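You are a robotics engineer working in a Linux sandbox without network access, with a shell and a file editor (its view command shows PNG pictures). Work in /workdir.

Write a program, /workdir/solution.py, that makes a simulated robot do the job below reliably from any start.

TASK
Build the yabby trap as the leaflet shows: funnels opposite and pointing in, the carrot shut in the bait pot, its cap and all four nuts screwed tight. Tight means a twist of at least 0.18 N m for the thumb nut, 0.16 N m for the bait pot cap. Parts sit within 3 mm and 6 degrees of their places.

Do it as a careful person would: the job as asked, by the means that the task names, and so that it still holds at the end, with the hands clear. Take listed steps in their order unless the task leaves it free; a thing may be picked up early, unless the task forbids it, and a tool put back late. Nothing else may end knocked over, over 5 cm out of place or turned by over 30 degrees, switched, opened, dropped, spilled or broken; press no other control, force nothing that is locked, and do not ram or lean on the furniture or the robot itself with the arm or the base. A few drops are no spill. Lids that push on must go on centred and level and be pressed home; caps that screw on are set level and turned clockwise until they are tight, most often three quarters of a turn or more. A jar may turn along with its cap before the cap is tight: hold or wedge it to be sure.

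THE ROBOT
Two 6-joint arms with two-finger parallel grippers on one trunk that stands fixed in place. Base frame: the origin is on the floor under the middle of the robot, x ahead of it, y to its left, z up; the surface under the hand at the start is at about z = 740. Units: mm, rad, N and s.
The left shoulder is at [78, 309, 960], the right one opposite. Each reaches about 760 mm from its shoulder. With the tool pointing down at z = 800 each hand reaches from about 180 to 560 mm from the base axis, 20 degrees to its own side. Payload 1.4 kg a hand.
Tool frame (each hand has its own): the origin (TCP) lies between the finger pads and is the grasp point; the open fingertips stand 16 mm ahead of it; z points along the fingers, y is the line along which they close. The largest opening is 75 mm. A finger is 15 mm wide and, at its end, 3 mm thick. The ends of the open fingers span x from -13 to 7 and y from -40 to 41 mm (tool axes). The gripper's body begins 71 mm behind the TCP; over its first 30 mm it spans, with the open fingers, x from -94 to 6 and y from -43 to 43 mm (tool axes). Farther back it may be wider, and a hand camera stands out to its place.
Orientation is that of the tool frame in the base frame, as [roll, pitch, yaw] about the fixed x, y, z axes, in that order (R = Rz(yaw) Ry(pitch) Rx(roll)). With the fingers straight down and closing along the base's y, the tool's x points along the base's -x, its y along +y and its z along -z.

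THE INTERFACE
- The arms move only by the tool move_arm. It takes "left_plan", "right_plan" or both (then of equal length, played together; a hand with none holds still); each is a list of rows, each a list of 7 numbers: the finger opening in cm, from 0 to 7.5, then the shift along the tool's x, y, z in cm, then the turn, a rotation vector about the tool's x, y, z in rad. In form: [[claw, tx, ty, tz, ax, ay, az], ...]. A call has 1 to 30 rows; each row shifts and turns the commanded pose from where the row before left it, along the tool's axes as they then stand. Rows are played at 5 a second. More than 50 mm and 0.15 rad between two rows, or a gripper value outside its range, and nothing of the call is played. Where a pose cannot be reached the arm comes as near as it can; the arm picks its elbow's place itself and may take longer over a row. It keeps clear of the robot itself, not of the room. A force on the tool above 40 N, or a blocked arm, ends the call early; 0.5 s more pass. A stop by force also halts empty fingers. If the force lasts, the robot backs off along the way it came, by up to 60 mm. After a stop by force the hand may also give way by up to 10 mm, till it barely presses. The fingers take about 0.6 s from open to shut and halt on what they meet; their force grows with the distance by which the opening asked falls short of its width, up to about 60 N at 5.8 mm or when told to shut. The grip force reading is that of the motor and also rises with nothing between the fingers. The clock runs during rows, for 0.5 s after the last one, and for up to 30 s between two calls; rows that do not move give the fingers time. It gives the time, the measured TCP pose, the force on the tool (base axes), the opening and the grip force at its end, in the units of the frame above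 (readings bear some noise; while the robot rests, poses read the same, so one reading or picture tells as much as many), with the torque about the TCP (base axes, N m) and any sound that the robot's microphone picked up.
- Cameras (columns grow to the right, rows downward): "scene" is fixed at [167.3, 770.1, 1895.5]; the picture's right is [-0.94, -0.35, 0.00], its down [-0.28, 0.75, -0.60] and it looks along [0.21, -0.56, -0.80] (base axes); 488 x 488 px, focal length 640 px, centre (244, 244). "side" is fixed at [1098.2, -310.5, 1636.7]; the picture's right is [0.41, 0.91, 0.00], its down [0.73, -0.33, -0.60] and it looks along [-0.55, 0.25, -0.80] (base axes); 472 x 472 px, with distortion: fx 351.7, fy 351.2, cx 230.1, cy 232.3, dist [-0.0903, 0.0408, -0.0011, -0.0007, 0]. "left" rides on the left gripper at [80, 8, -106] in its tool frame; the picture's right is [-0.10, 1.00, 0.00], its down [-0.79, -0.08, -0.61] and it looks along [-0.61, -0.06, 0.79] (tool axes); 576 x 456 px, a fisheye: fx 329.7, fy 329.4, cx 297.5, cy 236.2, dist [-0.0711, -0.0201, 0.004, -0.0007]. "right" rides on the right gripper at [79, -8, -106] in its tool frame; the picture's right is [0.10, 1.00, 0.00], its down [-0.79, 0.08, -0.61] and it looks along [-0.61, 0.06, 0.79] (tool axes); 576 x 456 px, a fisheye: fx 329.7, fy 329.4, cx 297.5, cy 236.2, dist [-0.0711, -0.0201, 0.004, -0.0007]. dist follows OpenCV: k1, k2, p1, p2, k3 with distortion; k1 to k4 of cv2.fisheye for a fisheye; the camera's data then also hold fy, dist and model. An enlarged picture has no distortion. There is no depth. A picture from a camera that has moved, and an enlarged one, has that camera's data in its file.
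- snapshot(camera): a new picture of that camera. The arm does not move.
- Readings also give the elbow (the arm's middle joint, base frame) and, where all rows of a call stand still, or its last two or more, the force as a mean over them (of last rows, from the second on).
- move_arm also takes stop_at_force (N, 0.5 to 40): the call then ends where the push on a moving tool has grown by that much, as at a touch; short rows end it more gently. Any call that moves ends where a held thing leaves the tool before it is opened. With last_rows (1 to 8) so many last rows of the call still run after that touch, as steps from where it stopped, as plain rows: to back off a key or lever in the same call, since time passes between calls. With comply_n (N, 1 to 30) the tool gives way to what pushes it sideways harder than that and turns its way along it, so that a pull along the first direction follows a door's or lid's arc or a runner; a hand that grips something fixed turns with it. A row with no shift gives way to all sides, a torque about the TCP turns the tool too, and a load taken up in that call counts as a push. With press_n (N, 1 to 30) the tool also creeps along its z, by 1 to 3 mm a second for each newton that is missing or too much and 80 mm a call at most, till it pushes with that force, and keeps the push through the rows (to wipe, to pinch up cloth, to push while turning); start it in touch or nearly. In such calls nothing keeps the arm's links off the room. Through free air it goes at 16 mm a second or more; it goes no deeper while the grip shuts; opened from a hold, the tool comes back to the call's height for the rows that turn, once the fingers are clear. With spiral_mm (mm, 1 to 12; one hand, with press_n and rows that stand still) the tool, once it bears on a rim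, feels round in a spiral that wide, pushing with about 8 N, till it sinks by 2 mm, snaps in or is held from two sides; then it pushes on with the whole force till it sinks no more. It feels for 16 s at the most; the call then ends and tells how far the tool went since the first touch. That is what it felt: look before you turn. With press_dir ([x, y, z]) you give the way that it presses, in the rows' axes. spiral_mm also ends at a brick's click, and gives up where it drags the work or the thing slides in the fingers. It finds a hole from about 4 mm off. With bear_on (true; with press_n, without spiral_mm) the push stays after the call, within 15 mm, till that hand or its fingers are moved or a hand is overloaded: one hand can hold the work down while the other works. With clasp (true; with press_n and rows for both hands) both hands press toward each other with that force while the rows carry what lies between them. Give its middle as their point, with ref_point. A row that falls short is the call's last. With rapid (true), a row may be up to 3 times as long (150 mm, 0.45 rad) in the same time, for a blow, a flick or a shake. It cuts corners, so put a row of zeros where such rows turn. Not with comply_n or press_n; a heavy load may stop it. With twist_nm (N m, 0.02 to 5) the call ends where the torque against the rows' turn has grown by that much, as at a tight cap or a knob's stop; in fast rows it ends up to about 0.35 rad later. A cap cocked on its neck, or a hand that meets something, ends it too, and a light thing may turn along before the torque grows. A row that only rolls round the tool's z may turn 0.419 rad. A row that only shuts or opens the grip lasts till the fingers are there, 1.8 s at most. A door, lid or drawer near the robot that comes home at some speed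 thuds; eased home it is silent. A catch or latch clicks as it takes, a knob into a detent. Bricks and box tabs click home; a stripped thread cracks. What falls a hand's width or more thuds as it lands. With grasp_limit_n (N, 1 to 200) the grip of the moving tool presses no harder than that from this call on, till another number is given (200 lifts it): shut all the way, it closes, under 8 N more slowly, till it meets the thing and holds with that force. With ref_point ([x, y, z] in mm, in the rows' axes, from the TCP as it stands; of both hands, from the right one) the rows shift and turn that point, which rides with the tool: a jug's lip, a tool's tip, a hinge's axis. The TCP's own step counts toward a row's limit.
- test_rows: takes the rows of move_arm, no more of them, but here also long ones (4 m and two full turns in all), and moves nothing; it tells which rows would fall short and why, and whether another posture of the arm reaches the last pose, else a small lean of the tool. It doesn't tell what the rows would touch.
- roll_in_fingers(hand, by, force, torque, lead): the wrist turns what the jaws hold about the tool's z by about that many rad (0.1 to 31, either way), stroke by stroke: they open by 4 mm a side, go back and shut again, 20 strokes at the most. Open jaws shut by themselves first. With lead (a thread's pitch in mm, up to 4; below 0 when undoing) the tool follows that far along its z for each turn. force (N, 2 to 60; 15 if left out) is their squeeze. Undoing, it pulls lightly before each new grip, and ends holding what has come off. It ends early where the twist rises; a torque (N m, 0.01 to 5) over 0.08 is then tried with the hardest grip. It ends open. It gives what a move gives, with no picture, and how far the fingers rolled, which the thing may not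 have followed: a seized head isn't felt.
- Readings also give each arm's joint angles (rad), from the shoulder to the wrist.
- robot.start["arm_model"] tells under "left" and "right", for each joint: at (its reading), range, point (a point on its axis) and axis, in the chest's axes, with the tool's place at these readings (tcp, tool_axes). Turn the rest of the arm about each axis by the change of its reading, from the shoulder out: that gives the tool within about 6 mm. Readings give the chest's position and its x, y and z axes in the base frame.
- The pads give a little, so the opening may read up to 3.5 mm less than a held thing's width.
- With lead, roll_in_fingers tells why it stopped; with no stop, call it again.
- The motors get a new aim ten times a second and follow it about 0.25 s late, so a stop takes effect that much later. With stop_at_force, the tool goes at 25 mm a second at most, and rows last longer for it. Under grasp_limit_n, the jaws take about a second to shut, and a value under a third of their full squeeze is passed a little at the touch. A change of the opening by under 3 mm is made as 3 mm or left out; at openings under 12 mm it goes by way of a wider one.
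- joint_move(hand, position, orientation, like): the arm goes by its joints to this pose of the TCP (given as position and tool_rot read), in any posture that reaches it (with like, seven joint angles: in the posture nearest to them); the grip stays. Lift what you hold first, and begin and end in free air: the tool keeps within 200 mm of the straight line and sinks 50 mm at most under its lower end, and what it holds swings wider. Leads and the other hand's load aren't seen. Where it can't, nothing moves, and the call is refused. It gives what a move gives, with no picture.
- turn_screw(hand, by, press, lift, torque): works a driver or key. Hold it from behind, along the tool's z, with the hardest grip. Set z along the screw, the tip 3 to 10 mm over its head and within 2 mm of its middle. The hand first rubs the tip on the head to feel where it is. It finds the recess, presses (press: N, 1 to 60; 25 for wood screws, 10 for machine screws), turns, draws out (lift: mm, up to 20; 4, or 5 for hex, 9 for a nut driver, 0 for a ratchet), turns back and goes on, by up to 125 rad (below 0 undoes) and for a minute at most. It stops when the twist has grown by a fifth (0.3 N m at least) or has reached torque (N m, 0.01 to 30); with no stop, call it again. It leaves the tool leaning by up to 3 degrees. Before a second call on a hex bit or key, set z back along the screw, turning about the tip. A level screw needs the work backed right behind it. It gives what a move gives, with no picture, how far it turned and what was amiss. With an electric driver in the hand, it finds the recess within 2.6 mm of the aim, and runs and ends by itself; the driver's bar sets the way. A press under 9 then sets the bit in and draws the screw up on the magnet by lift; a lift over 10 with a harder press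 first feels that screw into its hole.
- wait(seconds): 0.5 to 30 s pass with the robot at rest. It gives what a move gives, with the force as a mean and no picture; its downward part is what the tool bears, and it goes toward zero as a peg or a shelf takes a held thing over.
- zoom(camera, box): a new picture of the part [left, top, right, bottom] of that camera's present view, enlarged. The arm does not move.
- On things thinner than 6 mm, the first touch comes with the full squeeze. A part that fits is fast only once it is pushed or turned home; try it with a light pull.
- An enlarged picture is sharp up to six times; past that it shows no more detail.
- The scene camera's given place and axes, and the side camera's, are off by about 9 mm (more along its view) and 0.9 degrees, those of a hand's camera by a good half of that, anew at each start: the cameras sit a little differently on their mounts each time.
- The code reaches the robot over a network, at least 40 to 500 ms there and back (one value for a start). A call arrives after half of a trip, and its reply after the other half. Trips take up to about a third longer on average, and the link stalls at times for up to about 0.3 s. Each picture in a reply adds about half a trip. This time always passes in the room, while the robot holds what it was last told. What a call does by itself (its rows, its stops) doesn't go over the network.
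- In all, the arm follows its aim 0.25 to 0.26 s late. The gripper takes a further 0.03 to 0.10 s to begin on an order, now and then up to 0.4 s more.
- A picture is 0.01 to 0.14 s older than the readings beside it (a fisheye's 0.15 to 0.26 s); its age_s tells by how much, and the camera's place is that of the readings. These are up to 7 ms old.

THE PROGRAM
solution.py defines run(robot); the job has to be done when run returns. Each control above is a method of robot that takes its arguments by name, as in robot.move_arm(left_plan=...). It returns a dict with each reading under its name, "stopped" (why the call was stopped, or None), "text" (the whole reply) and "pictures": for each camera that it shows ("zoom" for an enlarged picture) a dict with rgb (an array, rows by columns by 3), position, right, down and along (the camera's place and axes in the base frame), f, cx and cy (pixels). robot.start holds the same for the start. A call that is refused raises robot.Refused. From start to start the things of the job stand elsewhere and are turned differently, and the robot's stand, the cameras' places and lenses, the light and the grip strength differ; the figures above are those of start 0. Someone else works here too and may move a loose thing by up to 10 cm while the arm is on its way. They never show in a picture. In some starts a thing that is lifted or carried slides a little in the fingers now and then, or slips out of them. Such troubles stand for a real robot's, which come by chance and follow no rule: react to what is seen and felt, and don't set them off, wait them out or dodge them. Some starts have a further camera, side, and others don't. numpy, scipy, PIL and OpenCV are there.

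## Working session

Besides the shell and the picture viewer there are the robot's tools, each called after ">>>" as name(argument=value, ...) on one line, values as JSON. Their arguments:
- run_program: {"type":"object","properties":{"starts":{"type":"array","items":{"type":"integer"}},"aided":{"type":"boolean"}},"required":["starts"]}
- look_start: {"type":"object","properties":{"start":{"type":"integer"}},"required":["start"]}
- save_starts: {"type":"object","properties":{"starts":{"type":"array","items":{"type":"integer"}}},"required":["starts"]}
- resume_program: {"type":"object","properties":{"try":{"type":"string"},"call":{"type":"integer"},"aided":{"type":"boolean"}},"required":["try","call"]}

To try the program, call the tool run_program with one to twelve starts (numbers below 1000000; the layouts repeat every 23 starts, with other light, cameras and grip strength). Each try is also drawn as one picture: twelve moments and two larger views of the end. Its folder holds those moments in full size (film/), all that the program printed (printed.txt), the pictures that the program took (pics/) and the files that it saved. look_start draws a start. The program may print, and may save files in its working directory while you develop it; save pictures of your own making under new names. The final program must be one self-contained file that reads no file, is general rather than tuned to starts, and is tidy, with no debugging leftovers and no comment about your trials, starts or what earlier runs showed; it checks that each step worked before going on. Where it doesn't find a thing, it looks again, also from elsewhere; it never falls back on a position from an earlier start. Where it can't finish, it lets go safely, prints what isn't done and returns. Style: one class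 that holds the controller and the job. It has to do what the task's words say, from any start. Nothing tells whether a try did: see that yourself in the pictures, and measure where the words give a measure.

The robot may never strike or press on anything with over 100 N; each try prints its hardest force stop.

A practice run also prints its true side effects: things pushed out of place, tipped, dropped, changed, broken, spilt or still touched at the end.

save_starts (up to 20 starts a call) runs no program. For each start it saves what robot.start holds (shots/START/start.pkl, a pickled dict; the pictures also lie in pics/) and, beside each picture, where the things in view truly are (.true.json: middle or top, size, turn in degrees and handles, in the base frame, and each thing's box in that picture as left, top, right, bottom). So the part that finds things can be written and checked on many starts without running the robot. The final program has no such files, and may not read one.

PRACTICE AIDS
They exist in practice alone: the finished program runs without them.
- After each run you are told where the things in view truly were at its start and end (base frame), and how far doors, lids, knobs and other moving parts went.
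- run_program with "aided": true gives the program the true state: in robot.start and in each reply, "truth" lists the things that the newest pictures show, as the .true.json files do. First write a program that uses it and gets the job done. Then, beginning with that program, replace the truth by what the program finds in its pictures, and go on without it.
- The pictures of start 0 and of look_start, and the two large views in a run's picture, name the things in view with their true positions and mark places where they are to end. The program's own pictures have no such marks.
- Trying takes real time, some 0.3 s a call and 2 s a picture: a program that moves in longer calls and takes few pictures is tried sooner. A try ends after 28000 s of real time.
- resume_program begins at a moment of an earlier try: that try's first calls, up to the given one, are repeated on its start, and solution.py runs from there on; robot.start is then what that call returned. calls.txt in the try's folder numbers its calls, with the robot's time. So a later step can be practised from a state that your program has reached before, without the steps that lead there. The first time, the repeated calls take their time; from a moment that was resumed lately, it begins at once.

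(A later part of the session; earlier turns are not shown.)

```bash
cd /workdir; cat > /tmp/chk.py <<'E'
import numpy as np
R={395:((312,-34,-92),[(419,-151,174),(429,73,-88),(195,-141,177),(205,82,-4)],[(200,-29,88),(424,-39,-92)],[(307,-136,-2),(316,68,178)],(312,-34,178)),
396:((323,-5,-91),[(436,105,-90),(209,-115,-90),(433,-118,178),(213,108,-92)],[(435,-7,-91),(210,-3,-91)],[(321,-107,-1),(324,97,179)],(324,-6,-1)),
397:((325,-6,-93),[(207,-112,179),(442,101,-89),(217,112,-92),(431,-122,177)],[(436,-10,-93),(212,0,-92)],[(319,-108,-3),(329,98,177)],(326,-6,-2)),
398:((330,15,-92),[(445,124,-90),(214,-93,-90),(221,131,177),(438,-100,176)],[(441,12,-92),(218,19,-92)],[(326,-87,-2),(333,118,178)],(329,14,-2)),
399:((322,5,-89),[(431,120,-86),(207,114,-180),(436,-104,179),(212,-109,-87)],[(434,8,-89),(209,2,-89)],[(323,-97,1),(319,108,-179)],(323,4,1)),
400:((326,-2,-94),[(445,102,179),(221,118,177),(430,-121,172),(206,-106,178)],[(213,6,-94),(437,-10,-94)],[(318,-104,-4),(333,101,176)],(326,-2,176)),
401:((327,-8,-94),[(208,-113,-90),(431,-126,176),(222,111,175),(446,97,-94)],[(214,-1,-94),(438,-15,-94)],[(321,-110,-4),(334,94,176)],(327,-7,-4)),
402:((323,-1,-87),[(428,117,-87),(216,-118,-177),(440,-107,179),(205,105,-178)],[(435,4,-87),(210,-6,-87)],[(327,-102,3),(318,101,-177)],(323,-1,2)),
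403:((333,7,-89),[(442,122,-179),(223,-107,94),(447,-102,179),(218,116,-90)],[(444,11,-89),(220,5,-89)],[(335,-95,1),(332,110,-179)],(332,6,1)),
404:((319,3,-90),[(207,-109,-89),(431,-108,176),(430,116,-90),(206,115,-91)],[(207,4,-90),(431,4,-90)],[(318,-99,0),(318,106,-180)],(320,3,180)),
405:((330,1,-90),[(217,112,-91),(441,114,-86),(443,-110,179),(218,-112,-89)],[(442,2,-90),(218,1,-89)],[(331,-102,0),(329,103,-179)],(330,0,-180)),
406:((326,2,-179),[(435,117,-178),(216,-113,-178),(440,-107,180),(211,111,180)],[(438,5,-89),(213,-1,-89)],[(328,-100,2),(323,105,-178)],(325,1,1))}
w=lambda a:(a+45)%90-45
for n,(b,P,M,F,r) in R.items():
    t=np.radians(w(b[2])); Q=np.array([[np.cos(t),np.sin(t)],[-np.sin(t),np.cos(t)]]); L=lambda p:np.abs(Q@(np.subtract(p[:2],b[:2])))
    d=[np.hypot(*(L(p)-s)) for G,s in((P,(112,112)),(M,(112,0)),(F,(0,102)),([r],(0,0))) for p in G]
    print(n,'worst %.1f mm, %d deg'%(max(d),max(abs(w(p[2]-b[2])) for p in P+M+F+[r])))
E
python3 /tmp/chk.py; cat runs/059_start395/printed.txt; ls runs/059_start395/pics | sed 's/\..*//' | sort -n -u | tail -150 | tr '\n' ' '
```

```text
395 worst 1.5 mm, 4 deg
396 worst 1.4 mm, 1 deg
397 worst 2.5 mm, 4 deg
398 worst 1.4 mm, 2 deg
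399 worst 1.6 mm, 3 deg
400 worst 1.3 mm, 4 deg
401 worst 1.5 mm, 4 deg
402 worst 1.6 mm, 4 deg
403 worst 2.3 mm, 3 deg
404 worst 1.4 mm, 4 deg
405 worst 1.4 mm, 4 deg
406 worst 1.6 mm, 1 deg
Setback: the nut does not get tight.
The trap is built.
621_zoom 625_right 631_zoom 632_scene 633_side 635_right 638_right 643_right 647_right 650_right 656_right 657_scene 658_side 660_right 662_right 668_left 669_zoom 670_zoom 671_zoom 672_zoom 674_left 675_zoom 676_zoom 677_zoom 678_zoom 679_right 680_zoom 681_zoom 682_zoom 683_zoom 687_left 688_zoom 689_zoom 690_zoom 691_zoom 698_right 699_scene 700_side 702_zoom 704_zoom 709_left 710_zoom 712_left 713_zoom 714_right 715_zoom 720_left 721_zoom 731_right 739_right 746_right 754_right 761_right 769_right 778_right 785_right 792_right 800_right 815_right 830_right 839_right 840_scene 841_side 845_zoom 847_zoom 853_left 854_zoom 856_left 857_zoom 858_right 859_zoom 870_left 871_zoom 883_right 890_right 897_right 905_right 912_right 920_right 927_right 935_right 942_right 949_right 959_right 960_scene 961_side 964_zoom 967_zoom 974_left 975_zoom 977_left 978_zoom 979_right 980_zoom 986_left 987_zoom 997_left 1005_left 1012_left 1019_left 1026_left 1034_left 1041_left 1050_left 1057_left 1064_left 1080_left 1095_left 1110_left 1124_left 1125_scene 1126_side 1128_zoom 1130_zoom 1138_left 1139_zoom 1141_left 1142_zoom 1143_right 1144_zoom 1150_left 1151_zoom 1161_left 1168_left 1174_left 1182_left 1189_left 1195_left 1201_left 1207_left 1214_left 1221_left 1227_left 1234_left 1241_left 1248_left 1255_left 1261_left 1267_left 1274_left 1281_left 1287_left 1294_left 1301_left 1308_left 1314_left 1321_left 1323_left 1330_left 1339_left 
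```

View /workdir/runs/059_start395/film.png

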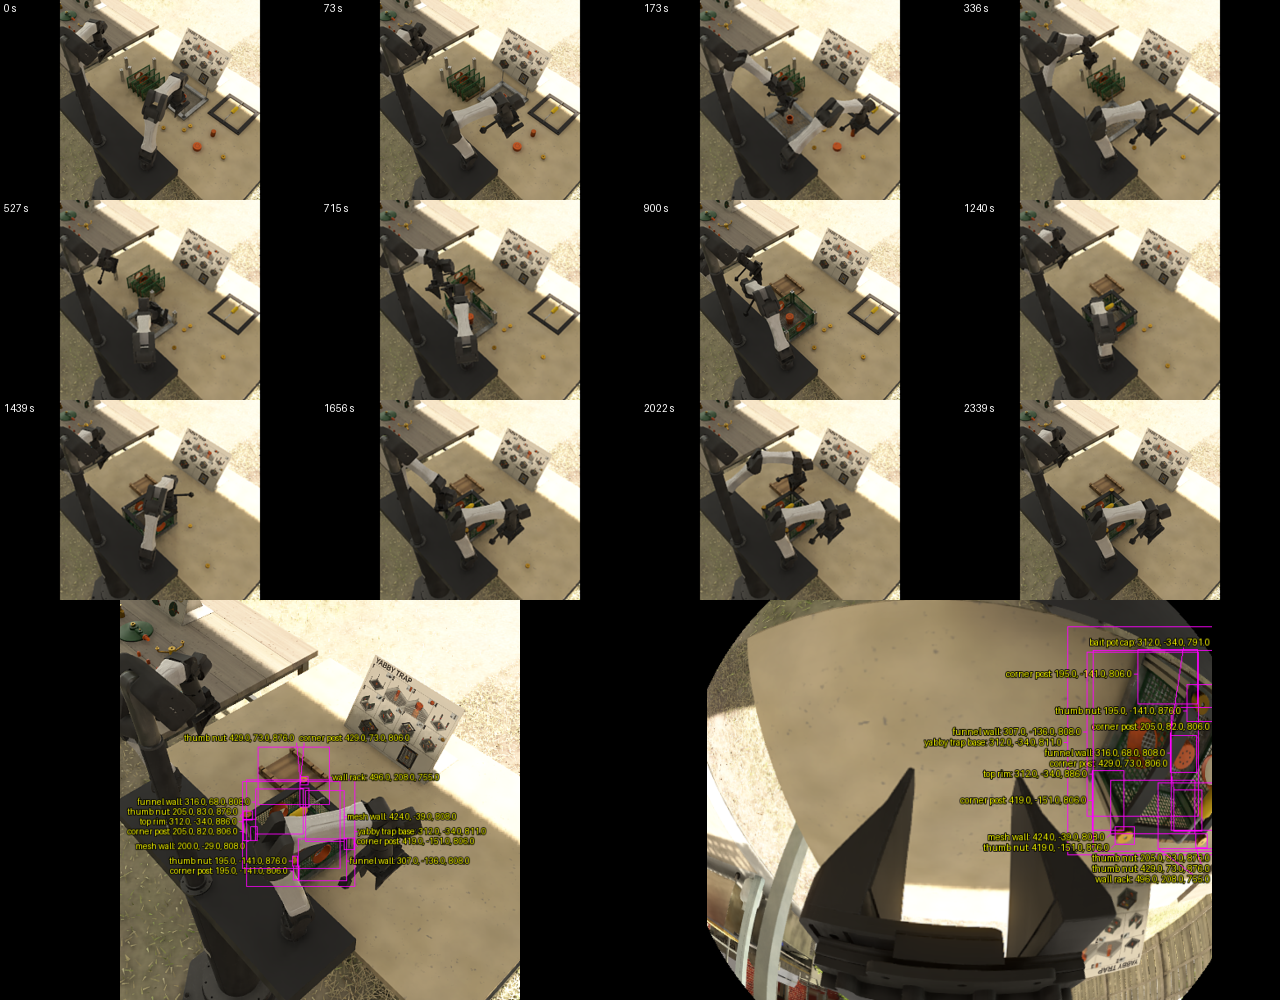

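```bash
cd /workdir; sed -n '1095,1283p' runs/059_start395/calls.txt | awk '{printf "%s:%.1f%s ", ($4=="snapshot"?"\n"$1:""), $2-p, substr($4,1,1); p=$2}'; echo; echo ---- third nut; sed -n '940,1070p' runs/059_start395/calls.txt | awk '{printf "%s:%.1f%s ", ($4=="snapshot"?"\n"$1:""), $2-p, substr($4,1,1); p=$2}'; python3 - <<'E'
import cv2,glob,os,numpy as np
fs=sorted((int(os.path.basename(f).split('_')[0]),f) for f in glob.glob('/workdir/runs/059_start395/pics/*_left.png'))
fs=[(n,f) for n,f in fs if n>=1161]
ims=[]
for n,f in fs:
    im=cv2.imread(f)[150:290,220:360]; im=cv2.resize(im,None,fx=1.5,fy=1.5,interpolation=cv2.INTER_CUBIC); cv2.putText(im,str(n),(2,14),0,.5,(0,255,255),1); ims.append(im)
while len(ims)%7: ims.append(0*ims[0])
cv2.imwrite('/workdir/v/z.png',np.vstack([np.hstack(ims[i:i+7]) for i in range(0,len(ims),7)]))
E
```

```text
:1961.2z :1.3m :1.5m :1.0m :0.9m :1.2m :1.9m :5.2m :6.8m :3.2m 
1105:0.2s :1.9m :1.0m :2.1m :6.2m :1.3m :2.2m 
1112:0.2s :1.4m :2.0m :4.7m :1.2m :2.3m 
1118:0.1s :1.5m :1.0m :2.3m :6.2m :1.3m :2.2m 
1125:0.2s :1.4m :1.1m :2.0m :5.8m :1.3m :2.2m 
1132:0.2s :1.4m :2.1m :5.9m :1.2m :2.3m 
1138:0.1s :1.5m :2.1m :5.8m :1.2m :2.3m 
1144:0.1s :1.5m :2.0m :4.8m :1.3m :2.2m 
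1150:0.1s :1.5m :1.0m :2.1m :5.8m :1.2m :2.3m 
1157:0.1s :1.5m :1.0m :2.1m :5.8m :1.2m :2.3m 
1164:0.2s :1.4m :2.2m :5.9m :1.3m :2.3m 
1170:0.3s :1.5m :2.0m :5.4m :1.3m :2.2m 
1176:0.1s :1.5m :1.0m :2.2m :5.5m :1.3m :2.2m 
1183:0.1s :1.5m :1.0m :2.1m :5.4m :1.3m :2.2m 
1190:0.2s :1.5m :2.2m :5.4m :1.3m :2.3m :0.9j 
1197:0.1s :1.5m :2.0m :4.7m :1.2m :2.3m 
1203:0.1s :1.5m :2.0m :3.9m :1.2m :2.3m 
1209:0.1s :1.5m :1.1m :2.0m :5.9m :1.2m :2.3m 
1216:0.1s :1.5m :1.0m :2.1m :4.3m :1.2m :2.3m 
1223:0.1s :1.5m :2.0m :7.1m :1.2m :2.3m 
1229:0.1s :1.5m :2.0m :5.5m :1.2m :2.3m 
1235:0.2s :1.5m :1.0m :2.2m :6.3m :1.2m :2.3m 
1242:0.1s :1.5m :1.1m :2.4m :5.5m :1.2m :2.3m 
1249:0.1s :1.7m :2.2m :6.2m :1.3m :2.2m 
1255:0.2s :1.4m :2.1m :6.2m :1.3m :2.3m :2.5m 
1262:0.2s :2.0m 
1264:0.2s :1.5m :2.3m :2.7m :1.2m :1.5m :0.8j 
1271:0.1s :1.5m :2.1m :2.6m :1.0m :1.1m :0.9m :1.2m :1.9m 
1280:0.1s :1.2j :4.1m :1.4m 
---- third nut
:1627.4m :5.2m :7.0m :2.6m 
944:0.1s :2.0m :2.3m :9.9m :2.1m :1.2m :4.3m 
951:0.1s :1.7m :2.0m :11.1m :2.0m :1.3m :4.2m 
958:0.1s :1.6m :2.1m :9.0m :2.1m :1.3m :4.2m 
965:0.2s :1.7m :2.0m :7.9m :2.0m :1.2m :4.3m 
972:0.1s :1.6m :2.1m :6.6m :2.0m :1.3m :4.2m 
979:0.1s :1.6m :2.3m :10.6m :2.1m :1.2m :4.3m 
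986:0.2s :1.6m :1.1m :2.0m :10.7m :2.0m :1.7m :4.2m :0.9j 
995:0.2s :1.6m :2.1m :7.8m :2.1m :1.2m :4.3m 
1002:0.2s :1.5m :2.1m :11.8m :3.1m :1.6m :4.3m 
1009:0.1s :1.6m :2.1m :11.7m :1.0m :1.1m :1.0m :1.1m :1.0m :1.0m :1.1m :1.2m :1.3m :3.9m :0.8j 
1024:0.2s :1.6m :2.4m :1.2m :1.0m :1.2m :1.0m :1.1m :1.0m :1.1m :1.1m :1.0m :1.3m :1.3m :0.8j 
1039:0.2s :1.4m :2.1m :1.1m :1.0m :1.1m :1.0m :1.1m :1.1m :1.0m :1.3m :1.1m :1.2m :1.2m :0.9j 
1054:0.1s :1.5m :2.1m :2.3m :1.0m :1.0m :1.1m :1.0m :1.1m :1.1m :1.0m :0.8m :1.5m :1.8m 
1068:0.2s 
1069:0.2s 
1070:0.3s 
```

View /workdir/v/z.png

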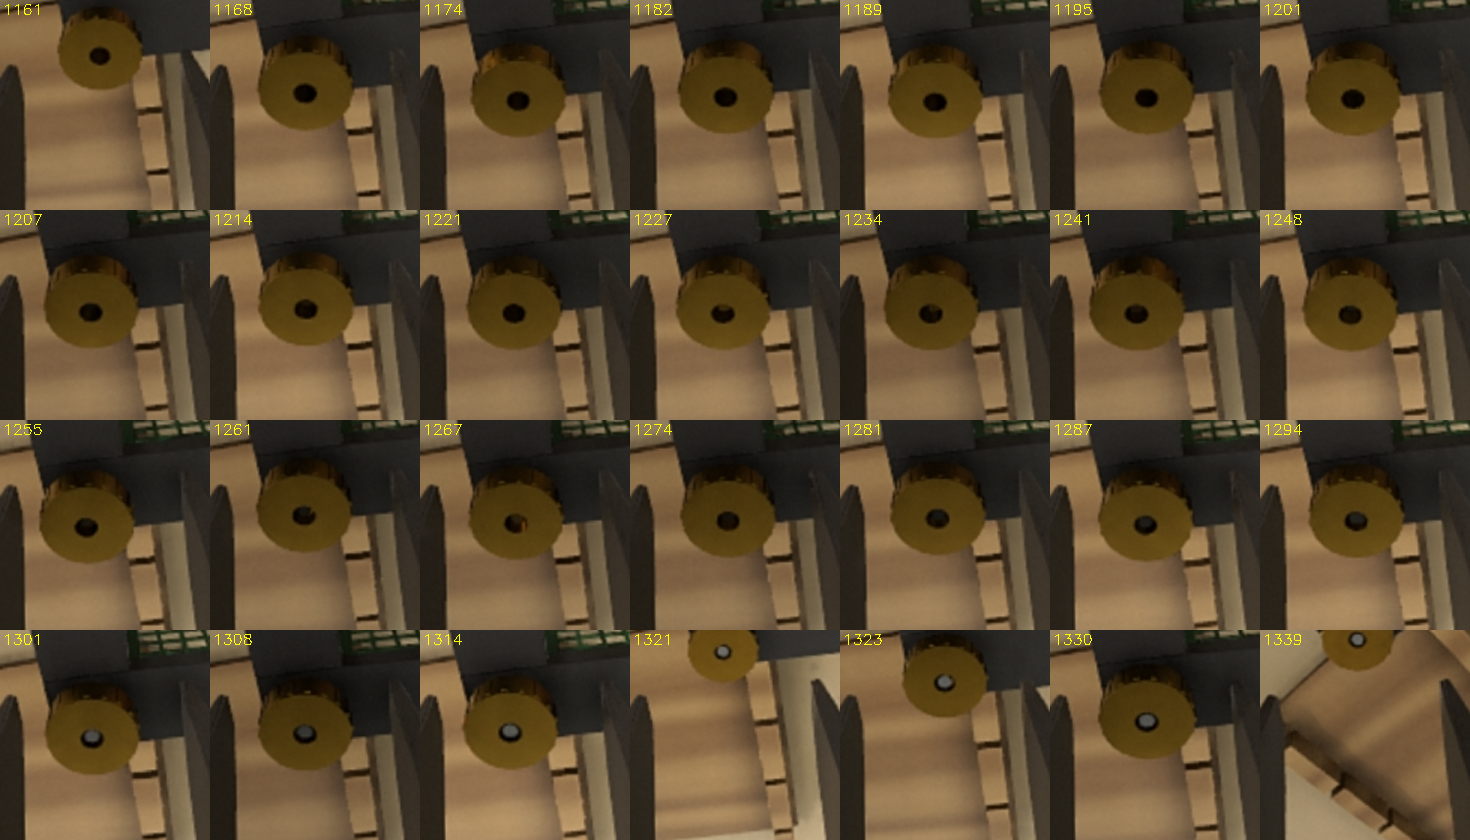

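```bash
cd /workdir && ls -la solution.py && python3 -m py_compile solution.py && echo compiled; ls -d /tmp/src_059* 2>/dev/null; ls /tmp/src_059 2>/dev/null | head; cmp solution.py tools/trap.py && echo same_as_tools; grep -nE "open\(|np\.load|pickle|imread|imwrite|truth" solution.py | head; grep -nE "^class |^def " solution.py | head -60; ls -d /workdir/*059* /workdir/*/*059* 2>/dev/null | head -20
```

```text
-rw-r--r-- 1 agent agent 128235 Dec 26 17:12 solution.py
compiled
/tmp/src_059
a_geometry.py
b_vision.py
c_core.py
d_find.py
e_handle.py
f_fit.py
g_job.py
same_as_tools
25:def spin(axis, angle):
36:def shift(x=0.0, y=0.0, z=0.0):
44:def inverse(pose):
48:def motion(vector):
55:def twist(pose):
65:def adjoint(pose):
71:def carry(pose, points):
76:def heading(pose):
80:def wrap(angle, period=2 * PI):
84:def length(vectors):
88:def on_table(x, y, yaw=0.0):
92:def between(start, goal, steps, braking=1):
121:def links(hand, joints):
130:def solve(hand, tool):
151:def strain(joints):
156:def out_from(hand, pose):
161:def joint_twists(hand, frames):
170:def point_rates(twists, point):
175:def own_weight(hand, frames):
184:def chain(start, end, radius, spacing=None):
194:def finger_balls():
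213:def hand_balls(hand, gap):
219:def rough_hand_balls(hand, gap):
226:def above_table(hand, gap, tools):
232:def carry_balls(pose, balls):
237:def arm_balls(hand, joints, tool_balls):
254:def block(low, high, pose=np.eye(4)):
260:def drum(radius, bottom, top, pose=np.eye(4)):
264:def circle(radius, count=24):
269:def rectangle(half_x, half_y=None):
273:def prism(outline, bottom, top, pose=np.eye(4), creases="", parts="tbv"):
294:def shape(edges, solids, colour=None, weight=0.0, leading=((0, 0, 0),)):
307:def joined(whole, part, pose):
315:def base_shape():
327:def post_shape():
335:def wall_shape(funnel):
343:def rack_shape():
350:def rim_shape():
360:def leaflet_shape():
367:def lathe(profile, pose=np.eye(4), count=36):
384:def round_shape(profile, colour, weight):
389:def fingers_shape(gap):
419:def tilted(kind, tilt):
425:def room_between(solids, balls, far=45.0):
441:def room_to_balls(others, balls):
448:def hidden(points, solids, balls):
487:def grasps(points, yaws, tilts, best_tilt=None, leans=(0.0,)):
495:def hold(grasp_set, width, opening, lift, squeeze=200, clear_of=()):
504:def by_the_tips(usual):
509:def seats(places, height, yaws, contact, sinks=0.0):
559:def camera_pose(picture):
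566:def project(picture, points):
583:def in_picture(picture, points, border=3):
590:def ramp(values, low, high):
594:def likeness(rgb, colour):
604:def features(picture, colour):
617:def edge_points(picture, model, pose, scenery, spacing=7.0):
641:def edge_pixels(picture, pose, edges):
653:def edge_strength(change):
658:def nearest_edges(channels, pixels, normals, reach):
/workdir/runs/059_start395
/workdir/runs/059_start396
/workdir/runs/059_start397
/workdir/runs/059_start398
/workdir/runs/059_start399
/workdir/runs/059_start400
/workdir/runs/059_start401
/workdir/runs/059_start402
/workdir/runs/059_start403
/workdir/runs/059_start404
/workdir/runs/059_start405
/workdir/runs/059_start406
```

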